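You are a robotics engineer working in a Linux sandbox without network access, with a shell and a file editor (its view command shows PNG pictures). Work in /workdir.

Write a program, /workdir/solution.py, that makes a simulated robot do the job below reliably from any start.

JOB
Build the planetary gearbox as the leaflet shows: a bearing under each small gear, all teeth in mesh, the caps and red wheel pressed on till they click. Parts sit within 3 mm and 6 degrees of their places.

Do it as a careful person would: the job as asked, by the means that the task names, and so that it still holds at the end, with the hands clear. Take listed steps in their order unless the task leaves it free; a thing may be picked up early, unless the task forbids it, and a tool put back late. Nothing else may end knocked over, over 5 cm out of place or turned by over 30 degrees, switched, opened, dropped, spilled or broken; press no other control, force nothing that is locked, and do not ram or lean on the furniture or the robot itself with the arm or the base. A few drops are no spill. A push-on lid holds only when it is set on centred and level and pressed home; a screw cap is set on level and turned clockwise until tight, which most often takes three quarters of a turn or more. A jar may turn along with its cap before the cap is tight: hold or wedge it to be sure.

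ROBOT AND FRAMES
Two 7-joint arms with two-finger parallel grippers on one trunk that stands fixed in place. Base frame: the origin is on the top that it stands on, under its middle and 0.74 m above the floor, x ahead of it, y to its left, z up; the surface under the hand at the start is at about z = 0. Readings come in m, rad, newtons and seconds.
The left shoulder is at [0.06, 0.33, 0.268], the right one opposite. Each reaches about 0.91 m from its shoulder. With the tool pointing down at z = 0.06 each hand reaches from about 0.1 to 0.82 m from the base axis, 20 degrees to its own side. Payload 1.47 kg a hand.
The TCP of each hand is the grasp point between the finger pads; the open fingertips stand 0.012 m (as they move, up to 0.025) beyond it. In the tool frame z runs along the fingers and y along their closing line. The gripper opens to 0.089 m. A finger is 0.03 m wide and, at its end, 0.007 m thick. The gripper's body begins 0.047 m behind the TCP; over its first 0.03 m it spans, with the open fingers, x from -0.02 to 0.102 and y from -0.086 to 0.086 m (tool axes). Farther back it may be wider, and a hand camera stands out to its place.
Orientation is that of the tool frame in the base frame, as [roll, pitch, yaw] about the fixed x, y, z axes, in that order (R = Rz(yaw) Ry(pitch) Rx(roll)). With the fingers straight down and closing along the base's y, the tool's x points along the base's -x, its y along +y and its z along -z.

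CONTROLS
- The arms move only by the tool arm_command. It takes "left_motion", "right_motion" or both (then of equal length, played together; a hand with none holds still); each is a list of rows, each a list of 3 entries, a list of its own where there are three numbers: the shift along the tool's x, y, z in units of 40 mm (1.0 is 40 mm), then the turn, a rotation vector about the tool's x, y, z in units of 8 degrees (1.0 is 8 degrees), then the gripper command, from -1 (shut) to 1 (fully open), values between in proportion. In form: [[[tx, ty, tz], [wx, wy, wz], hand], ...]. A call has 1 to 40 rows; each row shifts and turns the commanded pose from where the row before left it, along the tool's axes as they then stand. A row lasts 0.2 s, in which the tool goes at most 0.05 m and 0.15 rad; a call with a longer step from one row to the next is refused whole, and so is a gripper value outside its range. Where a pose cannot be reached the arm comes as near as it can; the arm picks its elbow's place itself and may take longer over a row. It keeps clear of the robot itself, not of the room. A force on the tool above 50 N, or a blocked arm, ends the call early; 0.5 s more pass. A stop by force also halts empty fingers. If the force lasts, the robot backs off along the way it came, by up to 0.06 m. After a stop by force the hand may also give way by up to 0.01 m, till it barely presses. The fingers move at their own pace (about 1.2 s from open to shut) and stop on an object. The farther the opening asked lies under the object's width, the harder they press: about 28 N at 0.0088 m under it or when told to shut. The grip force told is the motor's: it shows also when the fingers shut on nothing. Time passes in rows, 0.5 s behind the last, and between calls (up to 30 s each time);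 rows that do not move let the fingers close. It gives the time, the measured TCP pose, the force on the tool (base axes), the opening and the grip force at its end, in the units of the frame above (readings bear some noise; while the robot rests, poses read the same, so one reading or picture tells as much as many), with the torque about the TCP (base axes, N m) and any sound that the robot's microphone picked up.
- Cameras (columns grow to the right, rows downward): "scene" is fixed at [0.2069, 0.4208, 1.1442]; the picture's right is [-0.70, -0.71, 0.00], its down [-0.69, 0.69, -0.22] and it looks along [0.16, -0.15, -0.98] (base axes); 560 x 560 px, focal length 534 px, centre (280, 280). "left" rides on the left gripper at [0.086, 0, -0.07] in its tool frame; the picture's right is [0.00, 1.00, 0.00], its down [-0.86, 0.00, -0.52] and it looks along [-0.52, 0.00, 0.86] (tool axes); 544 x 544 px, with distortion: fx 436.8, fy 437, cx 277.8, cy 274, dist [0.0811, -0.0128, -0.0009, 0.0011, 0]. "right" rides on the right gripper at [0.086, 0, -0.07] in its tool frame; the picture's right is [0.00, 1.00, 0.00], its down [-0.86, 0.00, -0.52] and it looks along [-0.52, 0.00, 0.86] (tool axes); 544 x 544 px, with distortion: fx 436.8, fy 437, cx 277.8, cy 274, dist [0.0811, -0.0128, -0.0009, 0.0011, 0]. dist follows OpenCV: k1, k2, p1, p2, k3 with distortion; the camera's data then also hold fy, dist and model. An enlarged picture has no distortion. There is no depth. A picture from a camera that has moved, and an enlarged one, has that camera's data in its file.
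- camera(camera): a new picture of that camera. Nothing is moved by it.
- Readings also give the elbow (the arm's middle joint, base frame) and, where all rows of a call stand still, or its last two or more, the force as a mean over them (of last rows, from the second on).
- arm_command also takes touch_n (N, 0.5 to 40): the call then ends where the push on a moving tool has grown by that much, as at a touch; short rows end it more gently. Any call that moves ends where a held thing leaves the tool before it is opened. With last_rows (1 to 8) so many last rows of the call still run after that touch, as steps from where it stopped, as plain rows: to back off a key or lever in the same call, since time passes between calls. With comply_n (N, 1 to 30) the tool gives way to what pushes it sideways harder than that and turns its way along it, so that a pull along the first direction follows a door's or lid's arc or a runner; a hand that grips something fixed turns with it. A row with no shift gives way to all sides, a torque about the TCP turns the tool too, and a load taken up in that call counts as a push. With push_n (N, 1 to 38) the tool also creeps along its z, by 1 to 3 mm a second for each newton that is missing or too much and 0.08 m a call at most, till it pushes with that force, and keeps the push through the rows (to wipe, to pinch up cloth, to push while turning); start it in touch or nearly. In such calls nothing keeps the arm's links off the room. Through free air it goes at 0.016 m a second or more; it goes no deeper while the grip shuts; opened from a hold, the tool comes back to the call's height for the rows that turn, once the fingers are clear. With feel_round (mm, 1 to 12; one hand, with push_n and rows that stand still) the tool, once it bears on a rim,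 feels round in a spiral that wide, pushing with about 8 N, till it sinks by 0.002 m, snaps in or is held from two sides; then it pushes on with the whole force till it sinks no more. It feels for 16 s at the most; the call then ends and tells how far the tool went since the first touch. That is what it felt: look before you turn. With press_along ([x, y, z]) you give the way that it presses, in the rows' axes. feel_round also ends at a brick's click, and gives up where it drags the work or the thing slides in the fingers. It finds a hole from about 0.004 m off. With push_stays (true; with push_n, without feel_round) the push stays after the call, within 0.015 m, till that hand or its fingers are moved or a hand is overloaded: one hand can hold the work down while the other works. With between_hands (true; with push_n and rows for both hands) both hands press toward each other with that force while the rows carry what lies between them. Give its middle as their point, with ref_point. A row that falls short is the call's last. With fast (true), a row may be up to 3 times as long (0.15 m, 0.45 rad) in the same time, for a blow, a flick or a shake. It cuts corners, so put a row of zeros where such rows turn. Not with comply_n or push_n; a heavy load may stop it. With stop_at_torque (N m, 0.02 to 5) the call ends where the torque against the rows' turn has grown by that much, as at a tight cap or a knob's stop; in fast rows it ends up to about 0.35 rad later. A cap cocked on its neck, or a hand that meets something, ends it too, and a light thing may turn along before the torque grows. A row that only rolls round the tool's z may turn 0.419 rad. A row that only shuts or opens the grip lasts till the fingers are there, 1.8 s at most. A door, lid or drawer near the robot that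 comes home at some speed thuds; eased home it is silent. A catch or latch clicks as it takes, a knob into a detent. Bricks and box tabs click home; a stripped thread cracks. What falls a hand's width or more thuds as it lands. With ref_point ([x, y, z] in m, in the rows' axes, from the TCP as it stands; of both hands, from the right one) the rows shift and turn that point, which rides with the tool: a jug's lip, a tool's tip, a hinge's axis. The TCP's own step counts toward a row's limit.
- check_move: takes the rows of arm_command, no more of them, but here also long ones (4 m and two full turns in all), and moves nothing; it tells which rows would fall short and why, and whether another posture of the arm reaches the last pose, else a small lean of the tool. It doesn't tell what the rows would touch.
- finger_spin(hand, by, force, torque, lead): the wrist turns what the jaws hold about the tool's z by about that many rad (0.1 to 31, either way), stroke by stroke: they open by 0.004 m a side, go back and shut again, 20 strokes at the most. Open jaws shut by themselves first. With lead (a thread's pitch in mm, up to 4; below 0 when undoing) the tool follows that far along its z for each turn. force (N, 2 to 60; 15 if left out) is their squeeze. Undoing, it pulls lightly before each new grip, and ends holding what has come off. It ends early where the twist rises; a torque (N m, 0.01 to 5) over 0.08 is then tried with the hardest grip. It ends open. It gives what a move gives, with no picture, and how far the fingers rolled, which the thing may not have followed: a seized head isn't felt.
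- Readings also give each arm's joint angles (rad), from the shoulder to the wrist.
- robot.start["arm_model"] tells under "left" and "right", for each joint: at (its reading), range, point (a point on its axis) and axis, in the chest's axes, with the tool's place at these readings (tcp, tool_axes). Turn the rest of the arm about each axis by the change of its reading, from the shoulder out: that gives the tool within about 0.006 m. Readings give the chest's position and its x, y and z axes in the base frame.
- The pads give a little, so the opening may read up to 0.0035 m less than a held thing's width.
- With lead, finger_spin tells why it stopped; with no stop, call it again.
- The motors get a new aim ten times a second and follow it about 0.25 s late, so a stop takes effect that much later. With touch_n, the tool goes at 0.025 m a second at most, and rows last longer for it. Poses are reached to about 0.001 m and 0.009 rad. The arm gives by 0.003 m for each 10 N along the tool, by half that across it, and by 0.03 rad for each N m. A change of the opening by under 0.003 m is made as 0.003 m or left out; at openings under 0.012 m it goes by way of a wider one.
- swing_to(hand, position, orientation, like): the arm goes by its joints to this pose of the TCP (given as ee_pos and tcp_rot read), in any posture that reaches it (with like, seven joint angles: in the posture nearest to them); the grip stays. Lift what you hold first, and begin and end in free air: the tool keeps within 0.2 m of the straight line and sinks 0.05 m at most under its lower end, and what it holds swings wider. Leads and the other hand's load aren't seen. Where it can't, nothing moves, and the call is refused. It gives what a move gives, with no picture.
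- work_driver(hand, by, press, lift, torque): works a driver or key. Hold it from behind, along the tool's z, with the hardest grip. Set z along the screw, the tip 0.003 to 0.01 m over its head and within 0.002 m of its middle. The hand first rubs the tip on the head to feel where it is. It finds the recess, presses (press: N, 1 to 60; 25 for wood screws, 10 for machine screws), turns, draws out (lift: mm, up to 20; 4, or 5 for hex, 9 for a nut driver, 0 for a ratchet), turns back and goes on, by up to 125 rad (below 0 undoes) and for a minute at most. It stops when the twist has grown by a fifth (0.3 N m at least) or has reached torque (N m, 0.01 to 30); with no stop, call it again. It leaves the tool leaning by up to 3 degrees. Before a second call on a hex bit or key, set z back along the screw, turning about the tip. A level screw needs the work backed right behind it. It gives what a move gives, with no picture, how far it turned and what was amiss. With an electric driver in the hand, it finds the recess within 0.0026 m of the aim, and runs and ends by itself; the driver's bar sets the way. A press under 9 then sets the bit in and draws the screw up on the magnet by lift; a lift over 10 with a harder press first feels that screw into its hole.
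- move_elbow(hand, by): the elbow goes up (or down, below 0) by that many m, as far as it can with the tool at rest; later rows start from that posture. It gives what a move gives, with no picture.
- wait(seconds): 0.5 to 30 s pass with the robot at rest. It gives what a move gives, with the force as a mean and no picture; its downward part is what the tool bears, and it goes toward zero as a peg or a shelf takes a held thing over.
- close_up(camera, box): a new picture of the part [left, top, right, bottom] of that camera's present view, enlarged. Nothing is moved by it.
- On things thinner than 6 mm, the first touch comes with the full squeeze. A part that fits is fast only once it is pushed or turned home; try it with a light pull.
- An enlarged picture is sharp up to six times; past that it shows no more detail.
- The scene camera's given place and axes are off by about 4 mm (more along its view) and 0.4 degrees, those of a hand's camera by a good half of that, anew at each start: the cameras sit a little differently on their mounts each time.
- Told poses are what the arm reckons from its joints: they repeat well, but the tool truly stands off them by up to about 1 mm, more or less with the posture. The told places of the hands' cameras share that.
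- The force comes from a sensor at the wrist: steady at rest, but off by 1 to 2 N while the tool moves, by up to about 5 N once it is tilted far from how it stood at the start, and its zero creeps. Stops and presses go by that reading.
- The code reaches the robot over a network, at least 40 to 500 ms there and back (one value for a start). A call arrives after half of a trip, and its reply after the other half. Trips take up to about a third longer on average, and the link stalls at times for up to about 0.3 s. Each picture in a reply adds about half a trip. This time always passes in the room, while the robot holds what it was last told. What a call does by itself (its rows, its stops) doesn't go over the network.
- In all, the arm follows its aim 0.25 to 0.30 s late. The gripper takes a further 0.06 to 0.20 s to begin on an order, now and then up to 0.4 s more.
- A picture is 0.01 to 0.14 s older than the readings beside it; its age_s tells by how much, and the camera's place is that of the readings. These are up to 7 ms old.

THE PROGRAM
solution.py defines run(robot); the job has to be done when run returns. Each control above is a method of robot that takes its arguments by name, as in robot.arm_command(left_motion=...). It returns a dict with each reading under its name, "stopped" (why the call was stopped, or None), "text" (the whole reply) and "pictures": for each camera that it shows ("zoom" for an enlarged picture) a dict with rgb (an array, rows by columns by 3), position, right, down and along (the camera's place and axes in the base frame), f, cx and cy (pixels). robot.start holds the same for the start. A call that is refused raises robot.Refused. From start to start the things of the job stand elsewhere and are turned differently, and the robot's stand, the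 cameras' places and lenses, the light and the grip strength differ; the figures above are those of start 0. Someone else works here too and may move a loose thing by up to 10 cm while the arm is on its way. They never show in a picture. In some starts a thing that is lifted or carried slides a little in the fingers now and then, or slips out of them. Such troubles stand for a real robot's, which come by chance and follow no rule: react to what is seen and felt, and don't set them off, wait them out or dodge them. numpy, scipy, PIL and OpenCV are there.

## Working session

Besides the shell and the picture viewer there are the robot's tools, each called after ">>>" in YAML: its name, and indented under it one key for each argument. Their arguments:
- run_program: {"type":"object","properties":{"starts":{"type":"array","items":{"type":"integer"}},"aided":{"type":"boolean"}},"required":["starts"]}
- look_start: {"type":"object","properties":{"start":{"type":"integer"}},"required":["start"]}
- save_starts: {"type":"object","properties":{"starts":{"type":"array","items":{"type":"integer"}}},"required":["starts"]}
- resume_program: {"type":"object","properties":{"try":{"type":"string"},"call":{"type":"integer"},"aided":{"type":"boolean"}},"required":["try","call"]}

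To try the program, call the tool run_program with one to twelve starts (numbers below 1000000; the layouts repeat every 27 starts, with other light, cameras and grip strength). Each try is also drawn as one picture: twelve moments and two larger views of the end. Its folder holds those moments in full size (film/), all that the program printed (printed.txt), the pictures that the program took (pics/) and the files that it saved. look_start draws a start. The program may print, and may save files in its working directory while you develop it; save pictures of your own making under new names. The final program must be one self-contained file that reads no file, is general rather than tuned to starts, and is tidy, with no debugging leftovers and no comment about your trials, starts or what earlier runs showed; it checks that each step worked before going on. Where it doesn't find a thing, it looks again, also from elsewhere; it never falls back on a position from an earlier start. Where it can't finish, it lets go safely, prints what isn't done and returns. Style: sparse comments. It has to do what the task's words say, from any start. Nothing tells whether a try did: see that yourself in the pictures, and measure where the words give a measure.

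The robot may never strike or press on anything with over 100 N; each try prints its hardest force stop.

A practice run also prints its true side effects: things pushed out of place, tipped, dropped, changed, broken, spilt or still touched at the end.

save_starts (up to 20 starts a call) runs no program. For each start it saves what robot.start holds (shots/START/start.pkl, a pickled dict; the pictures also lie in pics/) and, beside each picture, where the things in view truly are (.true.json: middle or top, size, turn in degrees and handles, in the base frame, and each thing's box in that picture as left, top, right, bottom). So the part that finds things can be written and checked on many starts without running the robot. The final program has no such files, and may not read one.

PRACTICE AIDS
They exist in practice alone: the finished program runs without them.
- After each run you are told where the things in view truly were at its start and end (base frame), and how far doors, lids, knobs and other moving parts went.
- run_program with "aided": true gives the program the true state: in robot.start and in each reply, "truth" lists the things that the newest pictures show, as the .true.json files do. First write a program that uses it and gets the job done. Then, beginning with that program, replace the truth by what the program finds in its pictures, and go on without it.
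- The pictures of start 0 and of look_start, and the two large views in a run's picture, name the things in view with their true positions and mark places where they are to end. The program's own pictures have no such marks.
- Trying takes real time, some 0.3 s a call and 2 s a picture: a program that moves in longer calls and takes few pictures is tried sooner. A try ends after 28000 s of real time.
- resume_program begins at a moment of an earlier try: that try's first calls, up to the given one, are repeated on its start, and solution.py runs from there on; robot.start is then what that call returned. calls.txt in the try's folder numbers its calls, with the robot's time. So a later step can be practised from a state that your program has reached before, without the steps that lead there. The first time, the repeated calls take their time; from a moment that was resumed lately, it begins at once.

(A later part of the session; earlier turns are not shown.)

View /workdir/tmp/scenes0.png

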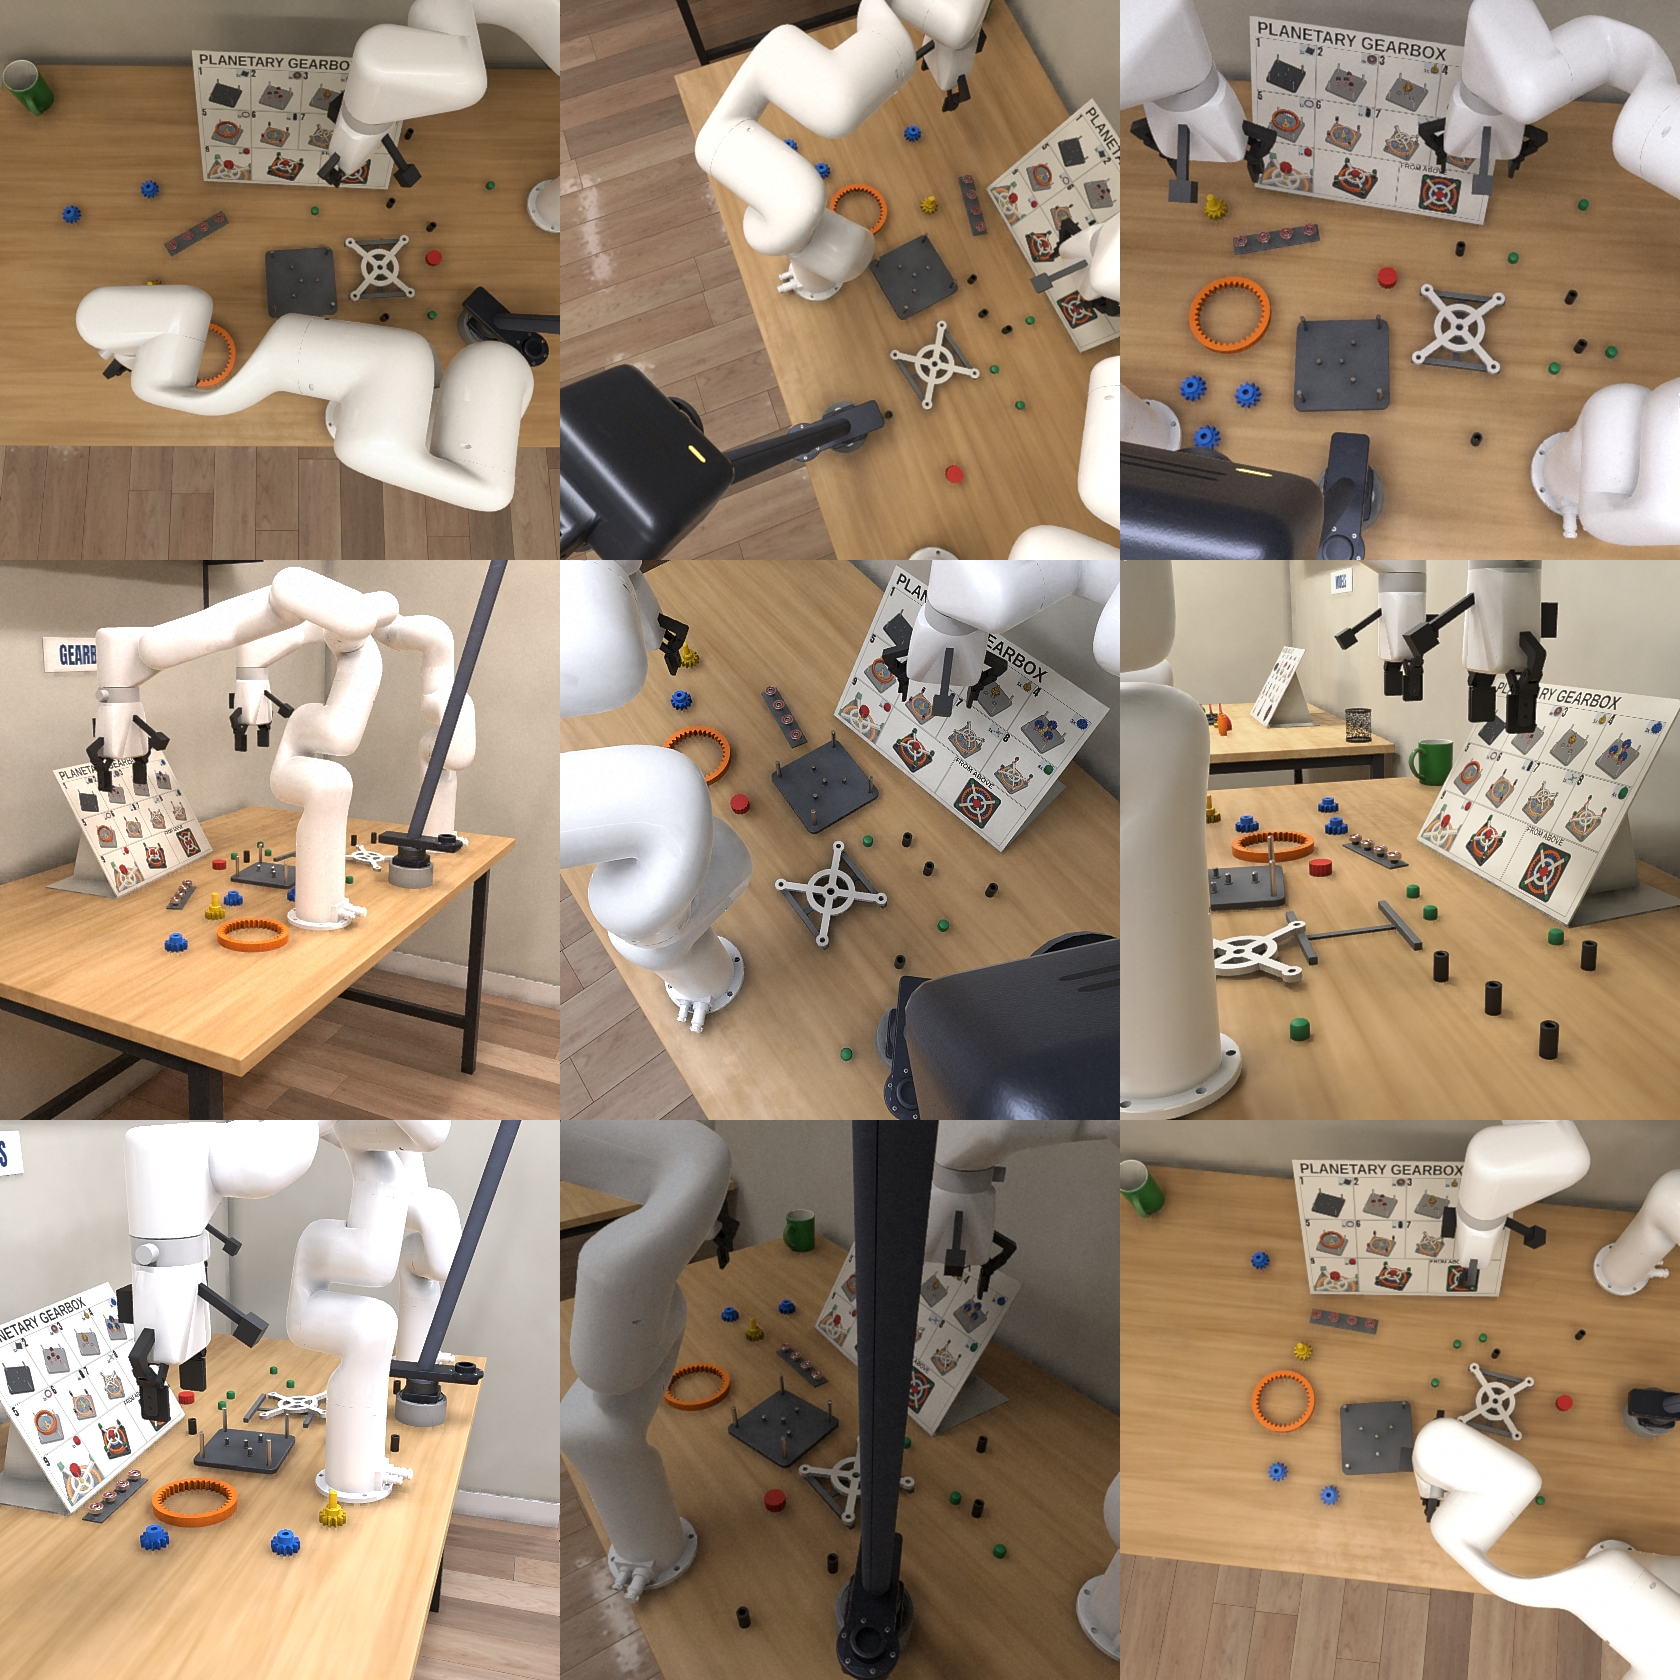

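View /workdir/tmp/scenes1.png

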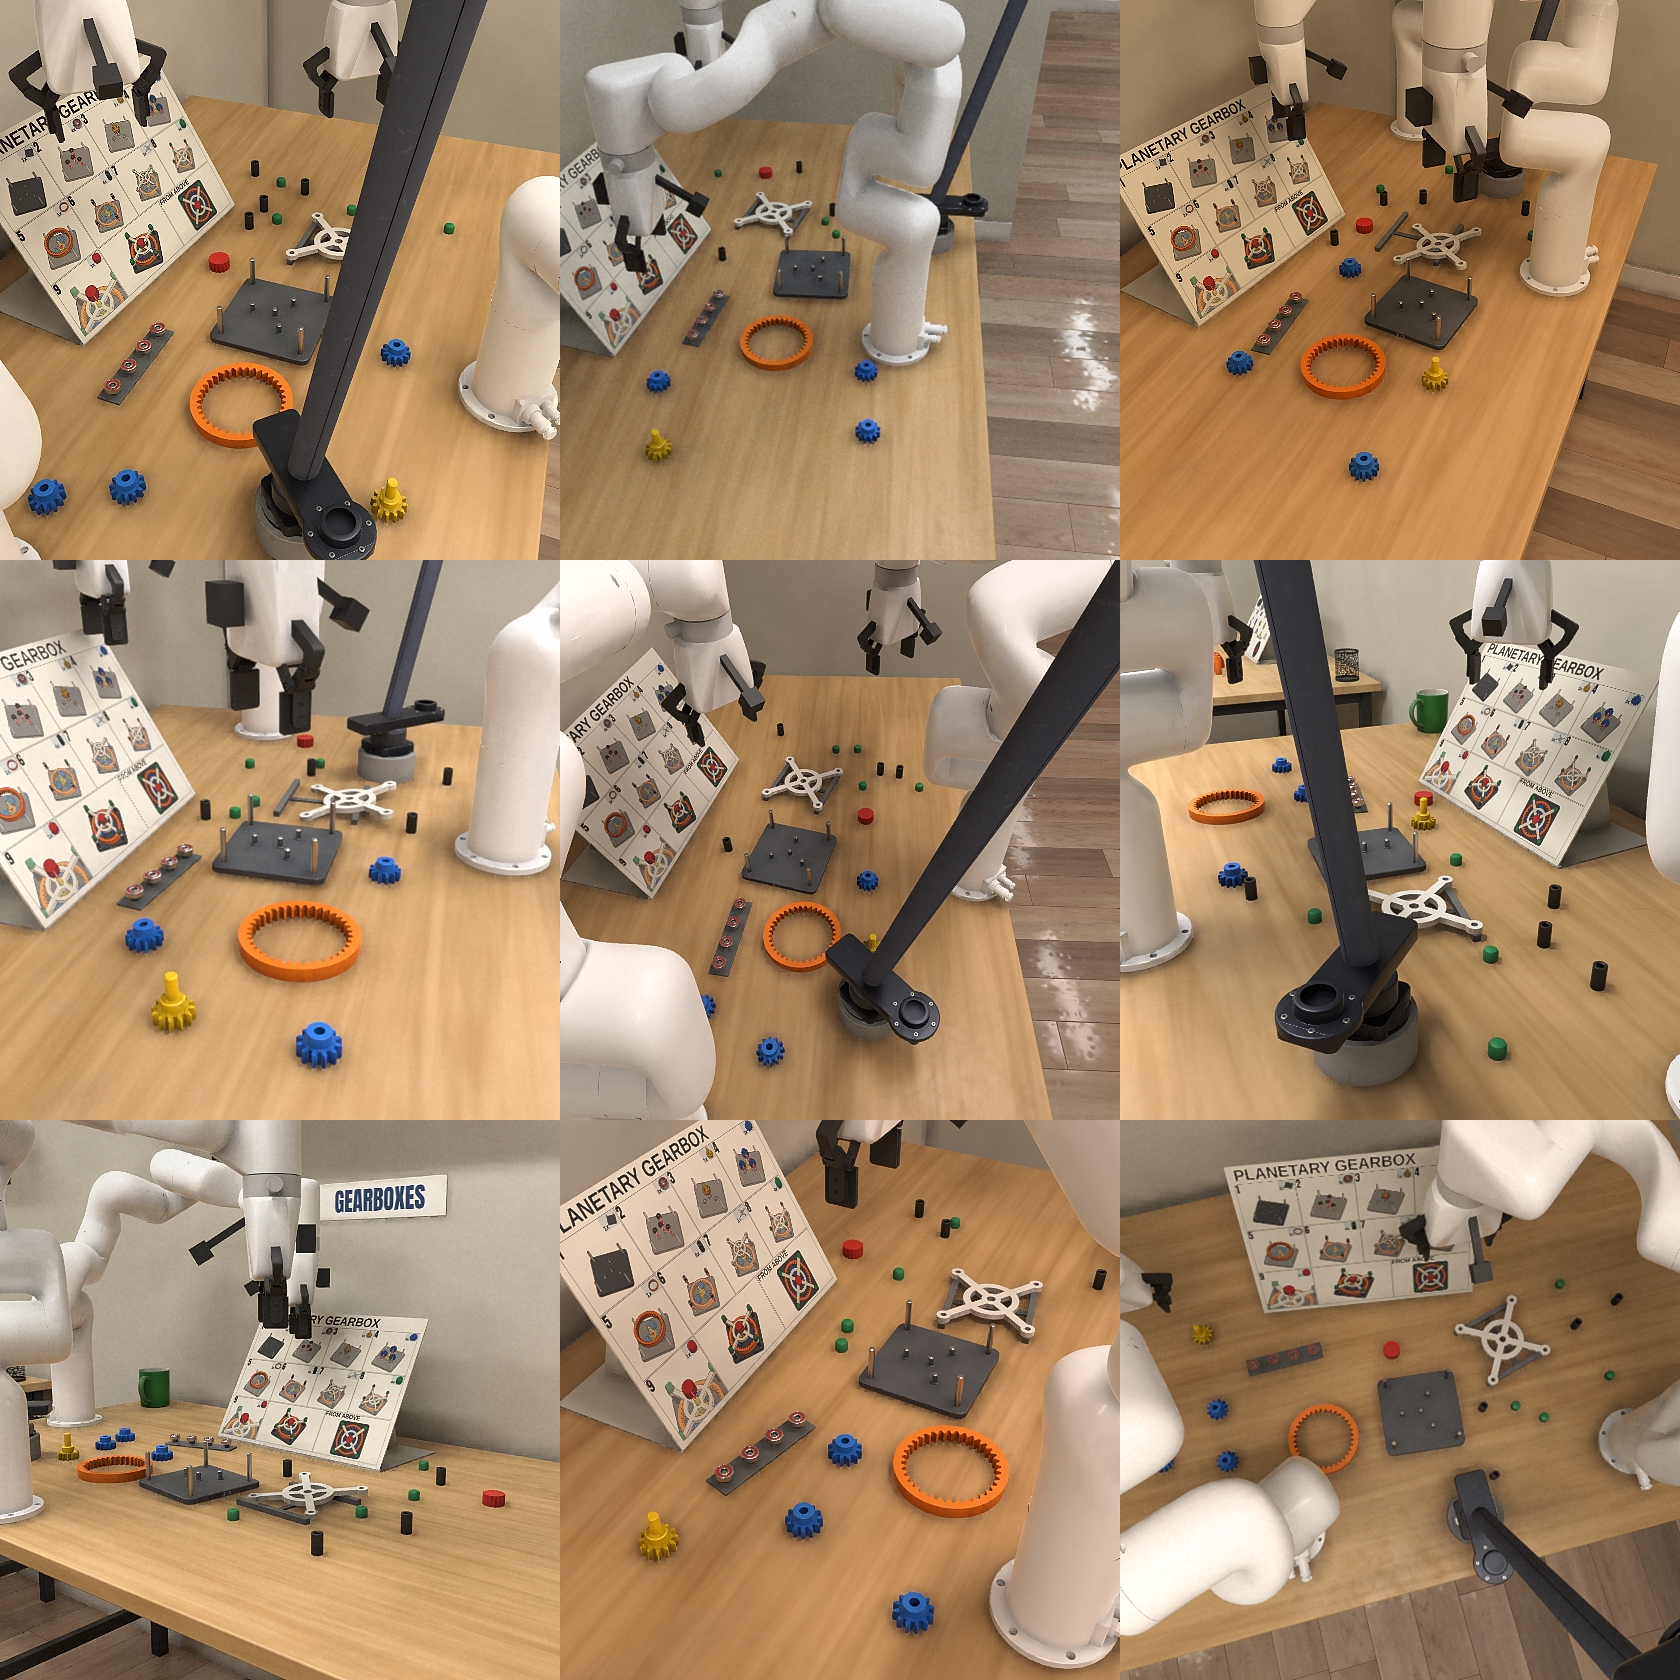

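View /workdir/tmp/scenes2.png

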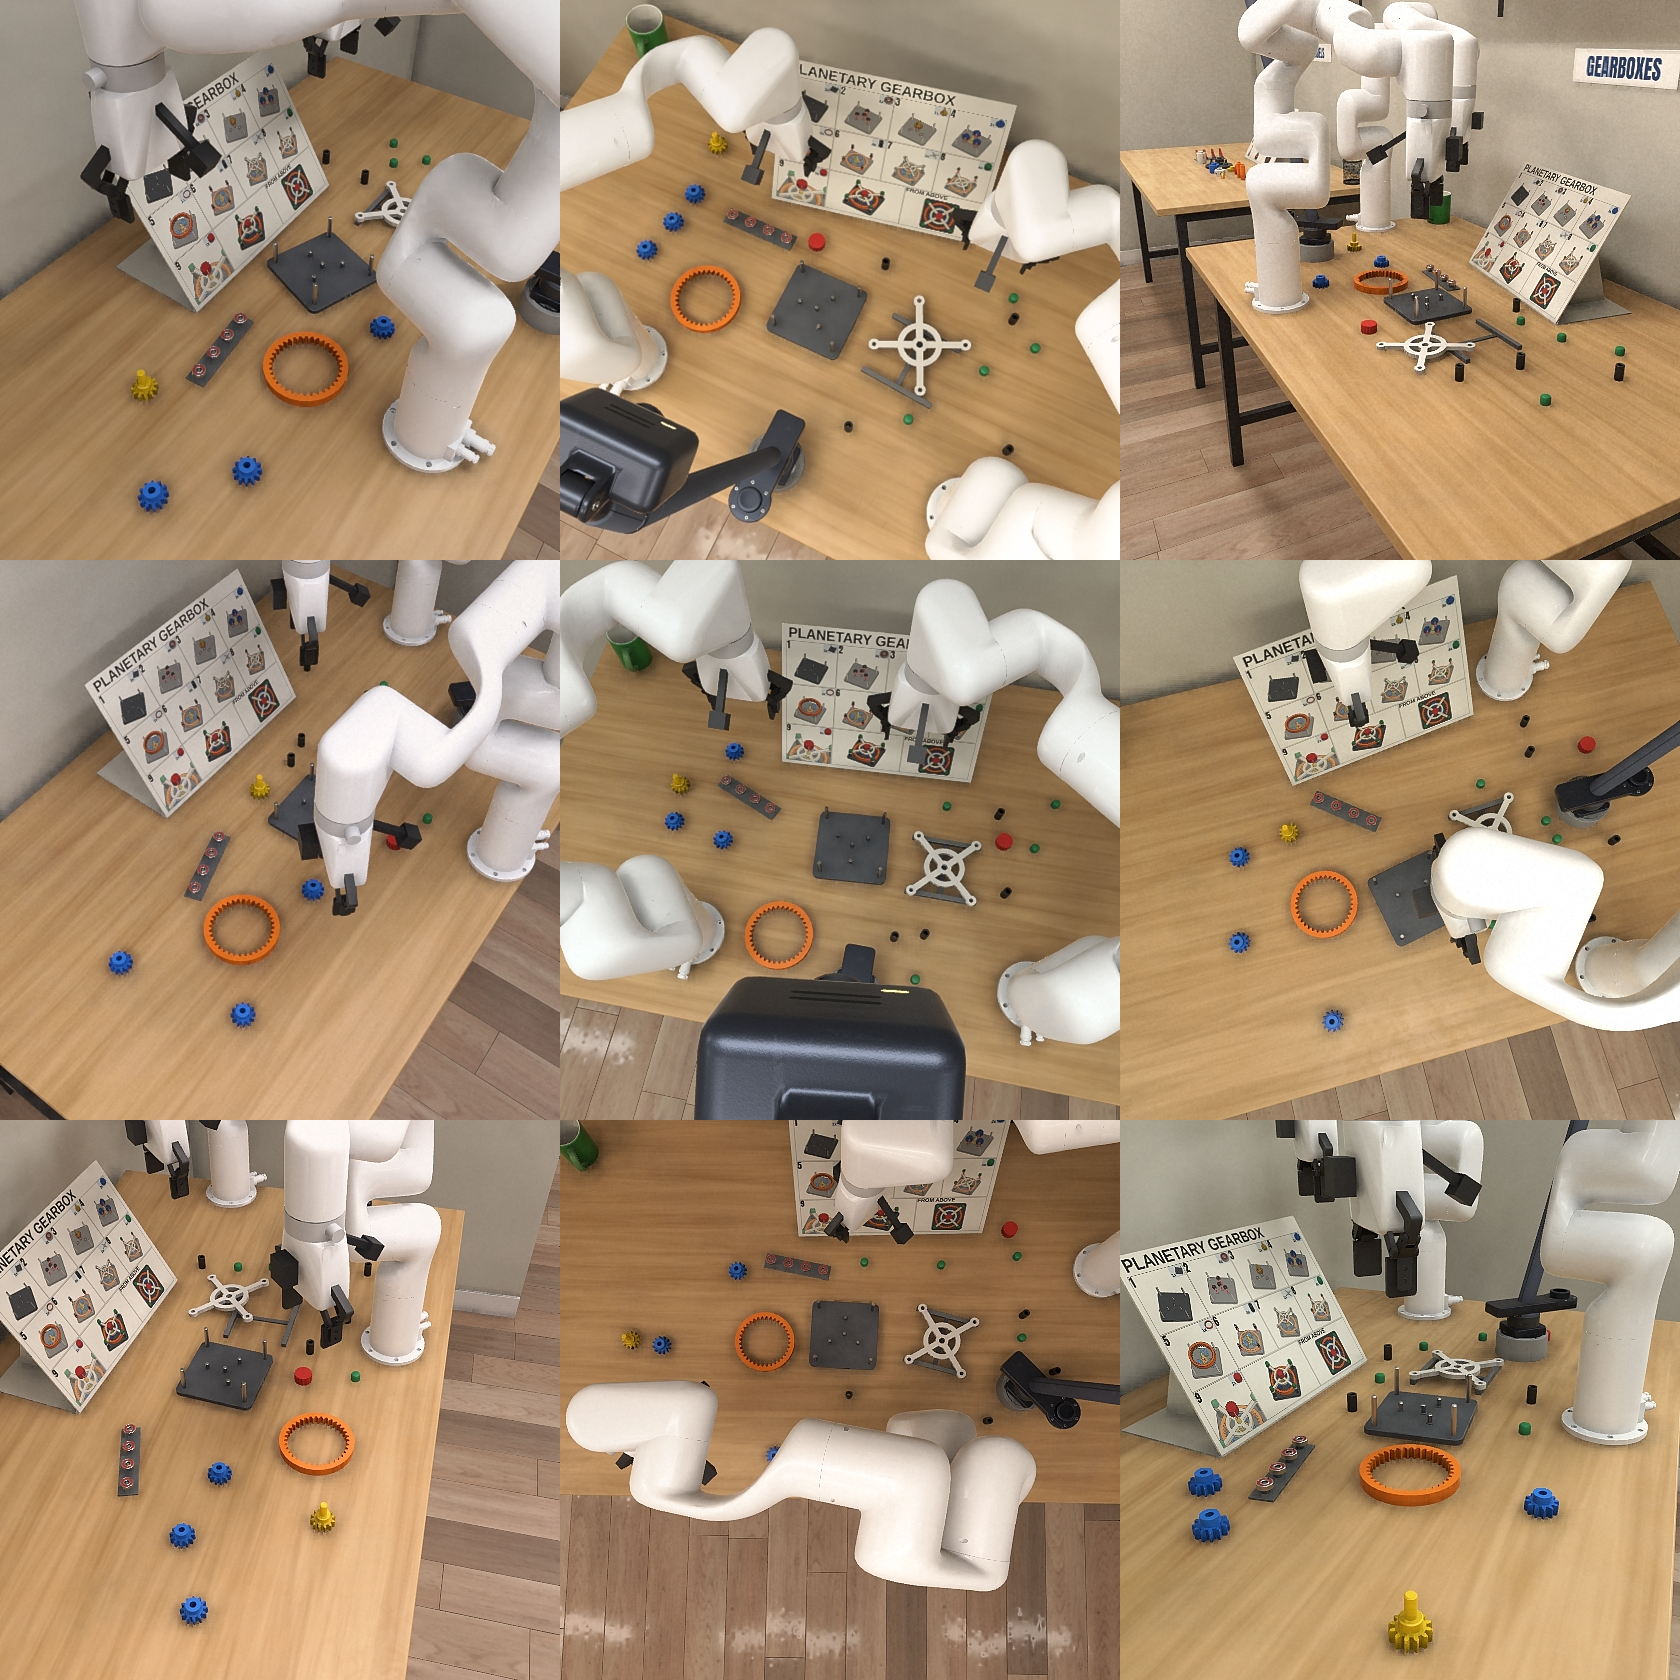

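```bash
cd /workdir; cat > tmp/lay.py <<'E'
import json,pickle,numpy as np,cv2
col={'gearbox base':(90,90,90),'ball bearing':(80,80,255),'sun gear':(0,200,230),'planet gear':(255,80,0),'ring gear':(0,130,255),'spacer':(0,0,0),'cover frame':(180,180,180),'locking cap':(0,160,0)}
names={}
tiles=[]
for s in range(27):
    th=[]
    for c in ['scene','left','right']:
        for t in json.load(open(f'shots/{s}/pics/000_{c}.true.json'))['things']:
            if not any(t['name']==u['name'] and t['centre']==u['centre'] for u in th): th.append(t)
    im=np.full((330,420,3),255,np.uint8)
    P=lambda x,y:(int(210-y*270),int(270-x*270))
    for yy in (.33,-.33): cv2.circle(im,P(.06,yy),17,(200,100,200),2)
    cv2.circle(im,P(0,0),12,(200,100,200),2)
    for t in th:
        names.setdefault(t['name'],[]).append((s,t))
        cv2.circle(im,P(*t['centre'][:2]),max(3,int(t['size'][0]*135)),col.get(t['name'],(0,0,255)),2)
    d=pickle.load(open(f'shots/{s}/start.pkl','rb'))
    for h in('left','right'): cv2.drawMarker(im,P(*d[h+'_ee_pos'][:2]),(200,0,200))
    cv2.putText(im,str(s),(5,20),0,.7,(0,0,0),2); cv2.rectangle(im,(0,0),(419,329),(0,0,0))
    tiles.append(im)
    b=[t for t in th if t['name']=='gearbox base']
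    cf=[t for t in th if t['name']=='cover frame']
    print(s,len(th),[(t['centre'],t['yaw']) for t in b],[(t['centre'],t['yaw'],t['tilt']) for t in cf],d['left_ee_pos'],d['right_ee_pos'],d['pictures']['left']['f'],d['pictures']['right']['f'])
tiles.append(tiles[0]*0)
cv2.imwrite('tmp/lay.png',np.vstack([np.hstack(tiles[i*4:i*4+4]) for i in range(7)]))
for n,l in names.items():
    c=np.array([t['centre'] for s,t in l]); print(n,len(l),c.min(0),c.max(0),set(tuple(t['size']) for s,t in l), set(k for s,t in l for k in t))
E
python3 tmp/lay.py
```

```text
0 16 [([0.341, 0.208, 0.03], 139.0)] [([0.243, 0.062, 0.014], -131.0, 0)] [0.4078, 0.4943, 0.2641] [0.3865, 0.0653, 0.3485] 436.8 436.8
1 16 [([0.258, 0.246, 0.03], -83.0)] [([0.224, 0.052, 0.014], -79.0, 0)] [0.3853, 0.5121, 0.2856] [0.4541, 0.0906, 0.2609] 436.8 436.8
2 16 [([0.204, 0.034, 0.03], 6.0)] [([0.278, -0.15, 0.014], -93.0, 0)] [0.3457, 0.1837, 0.3367] [0.4378, -0.1507, 0.2502] 436.8 436.8
3 16 [([0.287, 0.134, 0.03], -84.0)] [([0.156, -0.112, 0.01], 174.0, 5)] [0.3972, 0.503, 0.2709] [0.3866, 0.0628, 0.2973] 436.8 436.8
4 16 [([0.43, 0.191, 0.03], -49.0)] [([0.22, 0.149, 0.014], -136.0, 0)] [0.4471, 0.4588, 0.2786] [0.4622, 0.0189, 0.2542] 436.8 436.8
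5 16 [([0.159, 0.106, 0.03], -98.0)] [([0.146, -0.129, 0.009], 77.0, 4)] [0.4675, 0.2777, 0.2498] [0.4377, -0.1497, 0.2567] 436.8 436.8
6 16 [([0.272, 0.265, 0.03], -87.0)] [([0.246, 0.031, 0.011], 100.0, 5)] [0.186, 0.7102, 0.2809] [0.4575, 0.0693, 0.2513] 436.8 436.8
7 16 [([0.347, 0.204, 0.03], -120.0)] [([0.24, 0.057, 0.014], -135.0, 0)] [0.511, 0.3888, 0.2437] [0.3876, -0.0544, 0.2942] 436.8 436.8
8 16 [([0.565, 0.111, 0.03], 10.0)] [([0.323, 0.008, 0.014], 171.0, 0)] [0.4532, 0.1857, 0.2456] [0.4275, -0.1775, 0.2889] 436.8 436.8
9 16 [([0.319, -0.111, 0.03], -45.0)] [([0.442, -0.283, 0.014], -47.0, 0)] [0.3829, 0.0819, 0.3334] [0.4634, -0.3095, 0.2534] 436.8 436.8
10 16 [([0.239, 0.15, 0.03], -87.0)] [([0.358, -0.054, 0.014], -103.0, 0)] [0.4541, 0.4387, 0.2643] [0.4622, -0.016, 0.3139] 436.8 436.8
11 16 [([0.327, 0.341, 0.03], 130.0)] [([0.224, 0.177, 0.013], -129.0, 7)] [0.3557, 0.4863, 0.3498] [0.4603, 0.0467, 0.2518] 436.8 436.8
12 16 [([0.322, 0.178, 0.03], -135.0)] [([0.145, 0.093, 0.013], 49.0, 7)] [0.4237, 0.3256, 0.252] [0.4557, -0.0792, 0.2722] 436.8 436.8
13 16 [([0.325, -0.104, 0.03], -149.0)] [([0.472, -0.259, 0.014], -63.0, 0)] [0.3883, -0.0515, 0.3076] [0.4038, -0.444, 0.2674] 436.8 436.8
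14 16 [([0.371, 0.177, 0.03], -139.0)] [([0.238, 0.044, 0.014], -144.0, 0)] [0.4325, 0.4725, 0.2464] [0.4627, -0.0053, 0.2692] 436.8 436.8
15 16 [([0.357, -0.23, 0.03], 37.0)] [([0.528, -0.322, 0.011], -49.0, 5)] [0.5538, 0.0032, 0.2407] [0.4624, -0.4609, 0.3001] 436.8 436.8
16 16 [([0.307, 0.04, 0.03], -90.0)] [([0.284, -0.14, 0.014], -80.0, 0)] [0.3545, 0.166, 0.3251] [0.4182, -0.1993, 0.3004] 436.8 436.8
17 16 [([0.215, 0.043, 0.03], -6.0)] [([0.314, -0.15, 0.014], -74.0, 0)] [0.4383, 0.4536, 0.2535] [0.3893, -0.0484, 0.3188] 436.8 436.8
18 16 [([0.362, 0.147, 0.03], -110.0)] [([0.319, -0.07, 0.014], -90.0, 0)] [0.4282, 0.441, 0.349] [0.4626, -0.0145, 0.3155] 436.8 436.8
19 16 [([0.287, 0.061, 0.03], 0.0)] [([0.307, -0.142, 0.012], -21.0, 5)] [0.4255, 0.1823, 0.2801] [0.4171, -0.2006, 0.2753] 436.8 436.8
20 16 [([0.379, -0.257, 0.03], -46.0)] [([0.43, -0.464, 0.011], -37.0, 5)] [0.3905, -0.0324, 0.2845] [0.431, -0.474, 0.2885] 436.8 436.8
21 16 [([0.378, 0.188, 0.03], -135.0)] [([0.255, 0.03, 0.014], -141.0, 0)] [0.4274, 0.5079, 0.2781] [0.3901, 0.037, 0.311] 436.8 436.8
22 16 [([0.293, 0.053, 0.03], 94.0)] [([0.28, -0.14, 0.014], -90.0, 0)] [0.3858, 0.2554, 0.3225] [0.3904, -0.0317, 0.3093] 436.8 436.8
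23 16 [([0.382, 0.099, 0.03], 11.0)] [([0.197, 0.013, 0.014], -177.0, 0)] [0.3561, 0.1634, 0.3281] [0.4118, -0.211, 0.2897] 436.8 436.8
24 16 [([0.388, 0.234, 0.03], -139.0)] [([0.27, 0.038, 0.012], -137.0, 6)] [0.384, 0.5137, 0.3476] [0.3865, 0.0619, 0.3419] 436.8 436.8
25 16 [([0.358, 0.196, 0.03], -137.0)] [([0.197, 0.049, 0.014], -149.0, 0)] [0.3865, 0.5384, 0.3481] [0.4592, 0.0596, 0.2523] 436.8 436.8
26 16 [([0.304, 0.203, 0.03], -128.0)] [([0.17, 0.057, 0.014], -135.0, 0)] [0.4411, 0.3947, 0.2833] [0.3886, -0.0445, 0.3218] 436.8 436.8
gearbox base 27 [ 0.159 -0.257  0.03 ] [0.565 0.341 0.03 ] {(0.15, 0.15, 0.06)} {'size', 'tilt', 'name', 'box', 'foot_top_z', 'centre', 'yaw'}
ball bearing 108 [ 0.217 -0.151  0.016] [0.727 0.549 0.016] {(0.022, 0.022, 0.007)} {'size', 'tilt', 'name', 'box', 'foot_top_z', 'centre', 'yaw'}
sun gear 27 [-0.022 -0.099  0.025] [0.746 0.623 0.025] {(0.041, 0.041, 0.05)} {'size', 'tilt', 'name', 'box', 'foot_top_z', 'centre', 'yaw'}
planet gear 78 [ 0.048 -0.262  0.013] [0.873 0.649 0.013] {(0.041, 0.041, 0.025)} {'size', 'tilt', 'name', 'box', 'foot_top_z', 'centre', 'yaw'}
ring gear 27 [ 0.085 -0.149  0.008] [0.771 0.486 0.008] {(0.132, 0.132, 0.016)} {'size', 'tilt', 'name', 'box', 'foot_top_z', 'centre', 'yaw'}
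spacer 100 [-0.059 -0.553  0.015] [0.781 0.283 0.015] {(0.016, 0.016, 0.029)} {'size', 'tilt', 'name', 'box', 'foot_top_z', 'centre', 'yaw'}
cover frame 27 [ 0.145 -0.464  0.009] [0.528 0.177 0.014] {(0.14, 0.14, 0.008)} {'size', 'tilt', 'name', 'box', 'foot_top_z', 'centre', 'yaw'}
locking cap 38 [-0.032 -0.441  0.008] [0.785 0.371 0.008] {(0.018, 0.018, 0.016)} {'size', 'tilt', 'name', 'box', 'foot_top_z', 'centre', 'yaw'}
```

```bash
cd /workdir; cat > solution.py <<'E'
from PIL import Image
def run(robot):
    print(robot.start.keys())
    for i,b in enumerate([[0,0,140,140],[110,0,250,140],[0,110,140,250],[110,110,250,250],[0,200,140,340],[110,200,250,340], [0,0,300,340]]):
        r=robot.close_up(camera='scene',box=b)
        print(r['text'])
        print({k:v for k,v in r['pictures']['zoom'].items() if k!='rgb'}, r['pictures']['zoom']['rgb'].shape)
    r=robot.camera(camera='left'); print(r['text']); print(r.keys())
    r=robot.close_up(camera='left',box=[100,100,200,200]);print({k:v for k,v in r['pictures']['zoom'].items() if k!='rgb'}, r['pictures']['zoom']['rgb'].shape)
    r=robot.close_up(camera='left',box=[0,0,544,544]);print({k:v for k,v in r['pictures']['zoom'].items() if k!='rgb'}, r['pictures']['zoom']['rgb'].shape)
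    r=robot.close_up(camera='left',box=[100,100,400,200]);print({k:v for k,v in r['pictures']['zoom'].items() if k!='rgb'}, r['pictures']['zoom']['rgb'].shape)
    r=robot.arm_command(left_motion=[[[0,0,-.2],[0,0,0],1]]); print(r['text']); print(r.keys(), r['pictures'].keys())
    print(r.get('truth'))
    r=robot.check_move(left_motion=[[[20,0,0],[0,0,0],1]]); print(r)
E
```

```text
(no output)
```

>>> run_program:
  starts: [16]
  aided: true

```text
start 16: the program ran to its end; ended at 7 s after 13 calls; force stops 0; side effects: none; picture: runs/003_start16/film.png
truly, at the start (base frame, m): gearbox base middle [0.307, 0.04, 0.03], turned -90.0 degrees; ball bearing middle [0.441, 0.334, 0.016], turned -104.0 degrees; ball bearing middle [0.431, 0.296, 0.016], turned -104.0 degrees; ball bearing middle [0.421, 0.257, 0.016], turned -104.0 degrees; ball bearing middle [0.411, 0.218, 0.016], turned -104.0 degrees; sun gear middle [0.452, 0.443, 0.025], turned -53.0 degrees; planet gear middle [0.18, 0.4, 0.013], turned 34.0 degrees; planet gear middle [0.338, 0.233, 0.013], turned -18.0 degrees; planet gear middle [0.33, 0.348, 0.013], turned 25.0 degrees; ring gear middle [0.216, 0.205, 0.008], turned -91.0 degrees; spacer middle [0.153, -0.273, 0.015], turned 69.0 degrees; spacer middle [0.422, -0.313, 0.015], turned -11.0 degrees; spacer middle [0.489, -0.358, 0.015], turned 19.0 degrees; cover frame middle [0.284, -0.14, 0.014], turned -80.0 degrees; locking cap middle [0.44, -0.156, 0.008], turned -23.0 degrees; locking cap middle [0.419, -0.352, 0.008], turned -129.0 degrees
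truly, at the end (base frame, m): gearbox base middle [0.307, 0.04, 0.03], turned -90.0 degrees; ball bearing middle [0.441, 0.334, 0.016], turned -104.0 degrees; ball bearing middle [0.431, 0.296, 0.016], turned -104.0 degrees; ball bearing middle [0.421, 0.257, 0.016], turned -104.0 degrees; ball bearing middle [0.411, 0.218, 0.016], turned -104.0 degrees; sun gear middle [0.452, 0.443, 0.025], turned -53.0 degrees; planet gear middle [0.18, 0.4, 0.013], turned 34.0 degrees; planet gear middle [0.338, 0.233, 0.013], turned -18.0 degrees; planet gear middle [0.33, 0.348, 0.013], turned 25.0 degrees; ring gear middle [0.216, 0.205, 0.008], turned -91.0 degrees; spacer middle [0.153, -0.273, 0.015], turned 69.0 degrees; spacer middle [0.422, -0.313, 0.015], turned -11.0 degrees; spacer middle [0.489, -0.358, 0.015], turned 19.0 degrees; cover frame middle [0.284, -0.14, 0.014], turned -80.0 degrees; locking cap middle [0.44, -0.156, 0.008], turned -23.0 degrees; locking cap middle [0.419, -0.352, 0.008], turned -129.0 degrees
 'locking cap', 'centre': [0.419, -0.352, 0.008], 'size': [0.018, 0.018, 0.016], 'yaw': -129.0, 'tilt': 0, 'foot_top_z': [0.0, 0.016]}]
{'stopped': None, 'text': 'every row is in reach', 'every row is in reach': '', 'truth': [{'name': 'gearbox base', 'centre': [0.307, 0.04, 0.03], 'size': [0.15, 0.15, 0.06], 'yaw': -90.0, 'tilt': 0, 'foot_top_z': [0.0, 0.06]}, {'name': 'ball bearing', 'centre': [0.441, 0.334, 0.016], 'size': [0.022, 0.022, 0.007], 'yaw': -104.0, 'tilt': 0, 'foot_top_z': [0.012, 0.019]}, {'name': 'ball bearing', 'centre': [0.431, 0.296, 0.016], 'size': [0.022, 0.022, 0.007], 'yaw': -104.0, 'tilt': 0, 'foot_top_z': [0.012, 0.019]}, {'name': 'ball bearing', 'centre': [0.421, 0.257, 0.016], 'size': [0.022, 0.022, 0.007], 'yaw': -104.0,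 'tilt': 0, 'foot_top_z': [0.012, 0.019]}, {'name': 'ball bearing', 'centre': [0.411, 0.218, 0.016], 'size': [0.022, 0.022, 0.007], 'yaw': -104.0, 'tilt': 0, 'foot_top_z': [0.012, 0.019]}, {'name': 'sun gear', 'centre': [0.452, 0.443, 0.025], 'size': [0.041, 0.041, 0.05], 'yaw': -53.0, 'tilt': 0, 'foot_top_z': [0.0, 0.05]}, {'name': 'planet gear', 'centre': [0.18, 0.4, 0.013], 'size': [0.041, 0.041, 0.025], 'yaw': 34.0, 'tilt': 0, 'foot_top_z': [0.0, 0.025]}, {'name': 'planet gear', 'centre': [0.338, 0.233, 0.013], 'size': [0.041, 0.041, 0.025], 'yaw': -18.0, 'tilt': 0, 'foot_top_z': [0.0, 0.025]}, {'name': 'planet gear', 'centre': [0.33, 0.348, 0.013], 'size': [0.041, 0.041, 0.025], 'yaw': 25.0, 'tilt': 0, 'foot_top_z': [0.0, 0.025]}, {'name': 'ring gear', 'centre': [0.216, 0.205, 0.008], 'size': [0.132, 0.132, 0.016], 'yaw': -91.0, 'tilt': 0, 'foot_top_z': [0.0, 0.016]}, {'name': 'spacer', 'centre': [0.153, -0.273, 0.015], 'size': [0.016, 0.016, 0.029], 'yaw': 69.0, 'tilt': 0, 'foot_top_z': [0.0, 0.029]}, {'name': 'spacer', 'centre': [0.422, -0.313, 0.015], 'size': [0.016, 0.016, 0.029], 'yaw': -11.0, 'tilt': 0, 'foot_top_z': [0.0, 0.029]}, {'name': 'spacer', 'centre': [0.489, -0.358, 0.015], 'size': [0.016, 0.016, 0.029], 'yaw': 19.0, 'tilt': 0, 'foot_top_z': [0.0, 0.029]}, {'name': 'cover frame', 'centre': [0.284, -0.14, 0.014], 'size': [0.14, 0.14, 0.008], 'yaw': -80.0, 'tilt': 0, 'foot_top_z': [0.01, 0.018]}, {'name': 'locking cap', 'centre': [0.44, -0.156, 0.008], 'size': [0.018, 0.018, 0.016], 'yaw': -23.0, 'tilt': 0, 'foot_top_z': [0.0, 0.016]}, {'name': 'locking cap', 'centre': [0.419, -0.352, 0.008], 'size': [0.018, 0.018, 0.016], 'yaw': -129.0, 'tilt': 0, 'foot_top_z': [0.0, 0.016]}], 'pictures': {}}
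```

```bash
cd /workdir; ls runs/003_start16 runs/003_start16/pics; cut -c1-600 runs/003_start16/printed.txt | head -120; cat runs/003_start16/calls.txt | cut -c1-200
```

```text
runs/003_start16:
calls.txt
film
film.png
pics
printed.txt
solution.py

runs/003_start16/pics:
000_left.json
000_left.png
000_right.json
000_right.png
000_scene.json
000_scene.png
001_zoom.json
001_zoom.png
002_zoom.json
002_zoom.png
003_zoom.json
003_zoom.png
004_zoom.json
004_zoom.png
005_zoom.json
005_zoom.png
006_zoom.json
006_zoom.png
007_zoom.json
007_zoom.png
008_left.json
008_left.png
009_zoom.json
009_zoom.png
010_zoom.json
010_zoom.png
011_zoom.json
011_zoom.png
dict_keys(['stopped', 'text', 'clock', 'left_ee_pos', 'left_tcp_rot', 'left_wrist_force', 'left_wrist_torque', 'left_finger_gap', 'left_gripper_force', 'left_joint angles', 'left_elbow', 'right_ee_pos', 'right_tcp_rot', 'right_wrist_force', 'right_wrist_torque', 'right_finger_gap', 'right_gripper_force', 'right_joint angles', 'right_elbow', 'chest position', 'chest axes', 'truth', 'pictures', 'arm_model'])
4.00 times; it has an f, cx and cy of its own
{'position': array([0.0539, 0.8067, 0.6581]), 'right': array([-0.8889, -0.4581,  0.    ]), 'down': array([-0.3037,  0.5894, -0.7485]), 'along': array([ 0.3429, -0.6654, -0.6631]), 'f': 3056.0, 'cx': 1120.0, 'cy': 1120.0, 'age_s': 0.024} (560, 560, 3)
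4.00 times; it has an f, cx and cy of its own
{'position': array([0.0539, 0.8067, 0.6581]), 'right': array([-0.8889, -0.4581,  0.    ]), 'down': array([-0.3037,  0.5894, -0.7485]), 'along': array([ 0.3429, -0.6654, -0.6631]), 'f': 3056.0, 'cx': 680.0, 'cy': 1120.0, 'age_s': 0.022} (560, 560, 3)
4.00 times; it has an f, cx and cy of its own
{'position': array([0.0539, 0.8067, 0.6581]), 'right': array([-0.8889, -0.4581,  0.    ]), 'down': array([-0.3037,  0.5894, -0.7485]), 'along': array([ 0.3429, -0.6654, -0.6631]), 'f': 3056.0, 'cx': 1120.0, 'cy': 680.0, 'age_s': 0.04} (560, 560, 3)
4.00 times; it has an f, cx and cy of its own
{'position': array([0.0539, 0.8067, 0.6581]), 'right': array([-0.8889, -0.4581,  0.    ]), 'down': array([-0.3037,  0.5894, -0.7485]), 'along': array([ 0.3429, -0.6654, -0.6631]), 'f': 3056.0, 'cx': 680.0, 'cy': 680.0, 'age_s': 0.041} (560, 560, 3)
4.00 times; it has an f, cx and cy of its own
{'position': array([0.0539, 0.8067, 0.6581]), 'right': array([-0.8889, -0.4581,  0.    ]), 'down': array([-0.3037,  0.5894, -0.7485]), 'along': array([ 0.3429, -0.6654, -0.6631]), 'f': 3056.0, 'cx': 1120.0, 'cy': 320.0, 'age_s': 0.016} (560, 560, 3)
4.00 times; it has an f, cx and cy of its own
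{'position': array([0.0539, 0.8067, 0.6581]), 'right': array([-0.8889, -0.4581,  0.    ]), 'down': array([-0.3037,  0.5894, -0.7485]), 'along': array([ 0.3429, -0.6654, -0.6631]), 'f': 3056.0, 'cx': 680.0, 'cy': 320.0, 'age_s': 0.017} (560, 560, 3)
1.65 times; it has an f, cx and cy of its own
{'position': array([0.0539, 0.8067, 0.6581]), 'right': array([-0.8889, -0.4581,  0.    ]), 'down': array([-0.3037,  0.5894, -0.7485]), 'along': array([ 0.3429, -0.6654, -0.6631]), 'f': 1258.3, 'cx': 461.2, 'cy': 461.2, 'age_s': 0.022} (560, 560, 3)
taken
dict_keys(['stopped', 'text', 'taken', 'truth', 'pictures'])
{'position': array([0.2687, 0.1666, 0.3963]), 'right': array([-7.0e-04,  1.0e+00,  1.5e-03]), 'down': array([ 8.560e-01, -3.000e-04,  5.171e-01]), 'along': array([ 0.5171,  0.0016, -0.856 ]), 'f': 2409.3, 'cx': 967.3, 'cy': 945.2, 'age_s': 0.02} (544, 544, 3)
{'position': array([0.2687, 0.1666, 0.3963]), 'right': array([-7.0e-04,  1.0e+00,  1.5e-03]), 'down': array([ 8.560e-01, -3.000e-04,  5.171e-01]), 'along': array([ 0.5171,  0.0016, -0.856 ]), 'f': 449.0, 'cx': 278.0, 'cy': 273.4, 'age_s': 0.028} (544, 544, 3)
{'position': array([0.2687, 0.1666, 0.3963]), 'right': array([-7.0e-04,  1.0e+00,  1.5e-03]), 'down': array([ 8.560e-01, -3.000e-04,  5.171e-01]), 'along': array([ 0.5171,  0.0016, -0.856 ]), 'f': 801.6, 'cx': 321.7, 'cy': 496.2, 'age_s': 0.042} (544, 544, 3)
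clock: 6.7
left_ee_pos: [0.3543, 0.1663, 0.3328]
left_tcp_rot: [3.14, 0.0, 3.141]
left_wrist_force: [0.0, 0.4, 0.1]
left_wrist_torque: [-0.05, 0.0, 0.0]
left_finger_gap: 0.0889
left_gripper_force: 0.0
left_joint angles: [1.077, -0.543, -0.426, 2.19, -0.216, 1.457, -2.41]
left_elbow: [0.0269, 0.437, 0.5439]
right_ee_pos: [0.4182, -0.1993, 0.3003]
right_tcp_rot: [-3.138, 0.0, 3.141]
right_wrist_force: [0.2, 0.1, 0.1]
right_wrist_torque: [-0.01, 0.02, 0.0]
right_finger_gap: 0.0889
right_gripper_force: 0.0
right_joint angles: [1.417, -0.553, -0.843, 2.147, -0.412, 1.401, -2.414]
right_elbow: [0.0801, -0.4591, 0.536]
left joints allow a turn about the tool's z of: [1.745, -6.283]
chest position: [-0.0001, 0.0, 0.2679]
chest axes: [[1.0, 0.0, 0.0], [0.0, 1.0, 0.0], [0.0, 0.0, 1.0]]
dict_keys(['stopped', 'text', 'clock', 'left_ee_pos', 'left_tcp_rot', 'left_wrist_force', 'left_wrist_torque', 'left_finger_gap', 'left_gripper_force', 'left_joint angles', 'left_elbow', 'right_ee_pos', 'right_tcp_rot', 'right_wrist_force', 'right_wrist_torque', 'right_finger_gap', 'right_gripper_force', 'right_joint angles', 'right_elbow', "left joints allow a turn about the tool's z of", 'chest position', 'chest axes', 'truth', 'pictures']) dict_keys([])
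[{'name': 'gearbox base', 'centre': [0.307, 0.04, 0.03], 'size': [0.15, 0.15, 0.06], 'yaw': -90.0, 'tilt': 0, 'foot_top_z': [0.0, 0.06]}, {'name': 'ball bearing', 'centre': [0.441, 0.334, 0.016], 'size': [0.022, 0.022, 0.007], 'yaw': -104.0, 'tilt': 0, 'foot_top_z': [0.012, 0.019]}, {'name': 'ball bearing', 'centre': [0.431, 0.296, 0.016], 'size': [0.022, 0.022, 0.007], 'yaw': -104.0, 'tilt': 0, 'foot_top_z': [0.012, 0.019]}, {'name': 'ball bearing', 'centre': [0.421, 0.257, 0.016], 'size': [0.022, 0.022, 0.007], 'yaw': -104.0, 'tilt': 0, 'foot_top_z': [0.012, 0.019]}, {'name': 'ball bearing',
{'stopped': None, 'text': 'every row is in reach', 'every row is in reach': '', 'truth': [{'name': 'gearbox base', 'centre': [0.307, 0.04, 0.03], 'size': [0.15, 0.15, 0.06], 'yaw': -90.0, 'tilt': 0, 'foot_top_z': [0.0, 0.06]}, {'name': 'ball bearing', 'centre': [0.441, 0.334, 0.016], 'size': [0.022, 0.022, 0.007], 'yaw': -104.0, 'tilt': 0, 'foot_top_z': [0.012, 0.019]}, {'name': 'ball bearing', 'centre': [0.431, 0.296, 0.016], 'size': [0.022, 0.022, 0.007], 'yaw': -104.0, 'tilt': 0, 'foot_top_z': [0.012, 0.019]}, {'name': 'ball bearing', 'centre': [0.421, 0.257, 0.016], 'size': [0.022, 0.022, 
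1 0.2 s close_up
2 0.7 s close_up
3 1.2 s close_up
4 1.8 s close_up
5 2.3 s close_up
6 2.8 s close_up
7 3.3 s close_up
8 3.8 s camera
9 4.3 s close_up
10 4.8 s close_up
11 5.5 s close_up
12 6.7 s arm_command
13 7.1 s check_move
```

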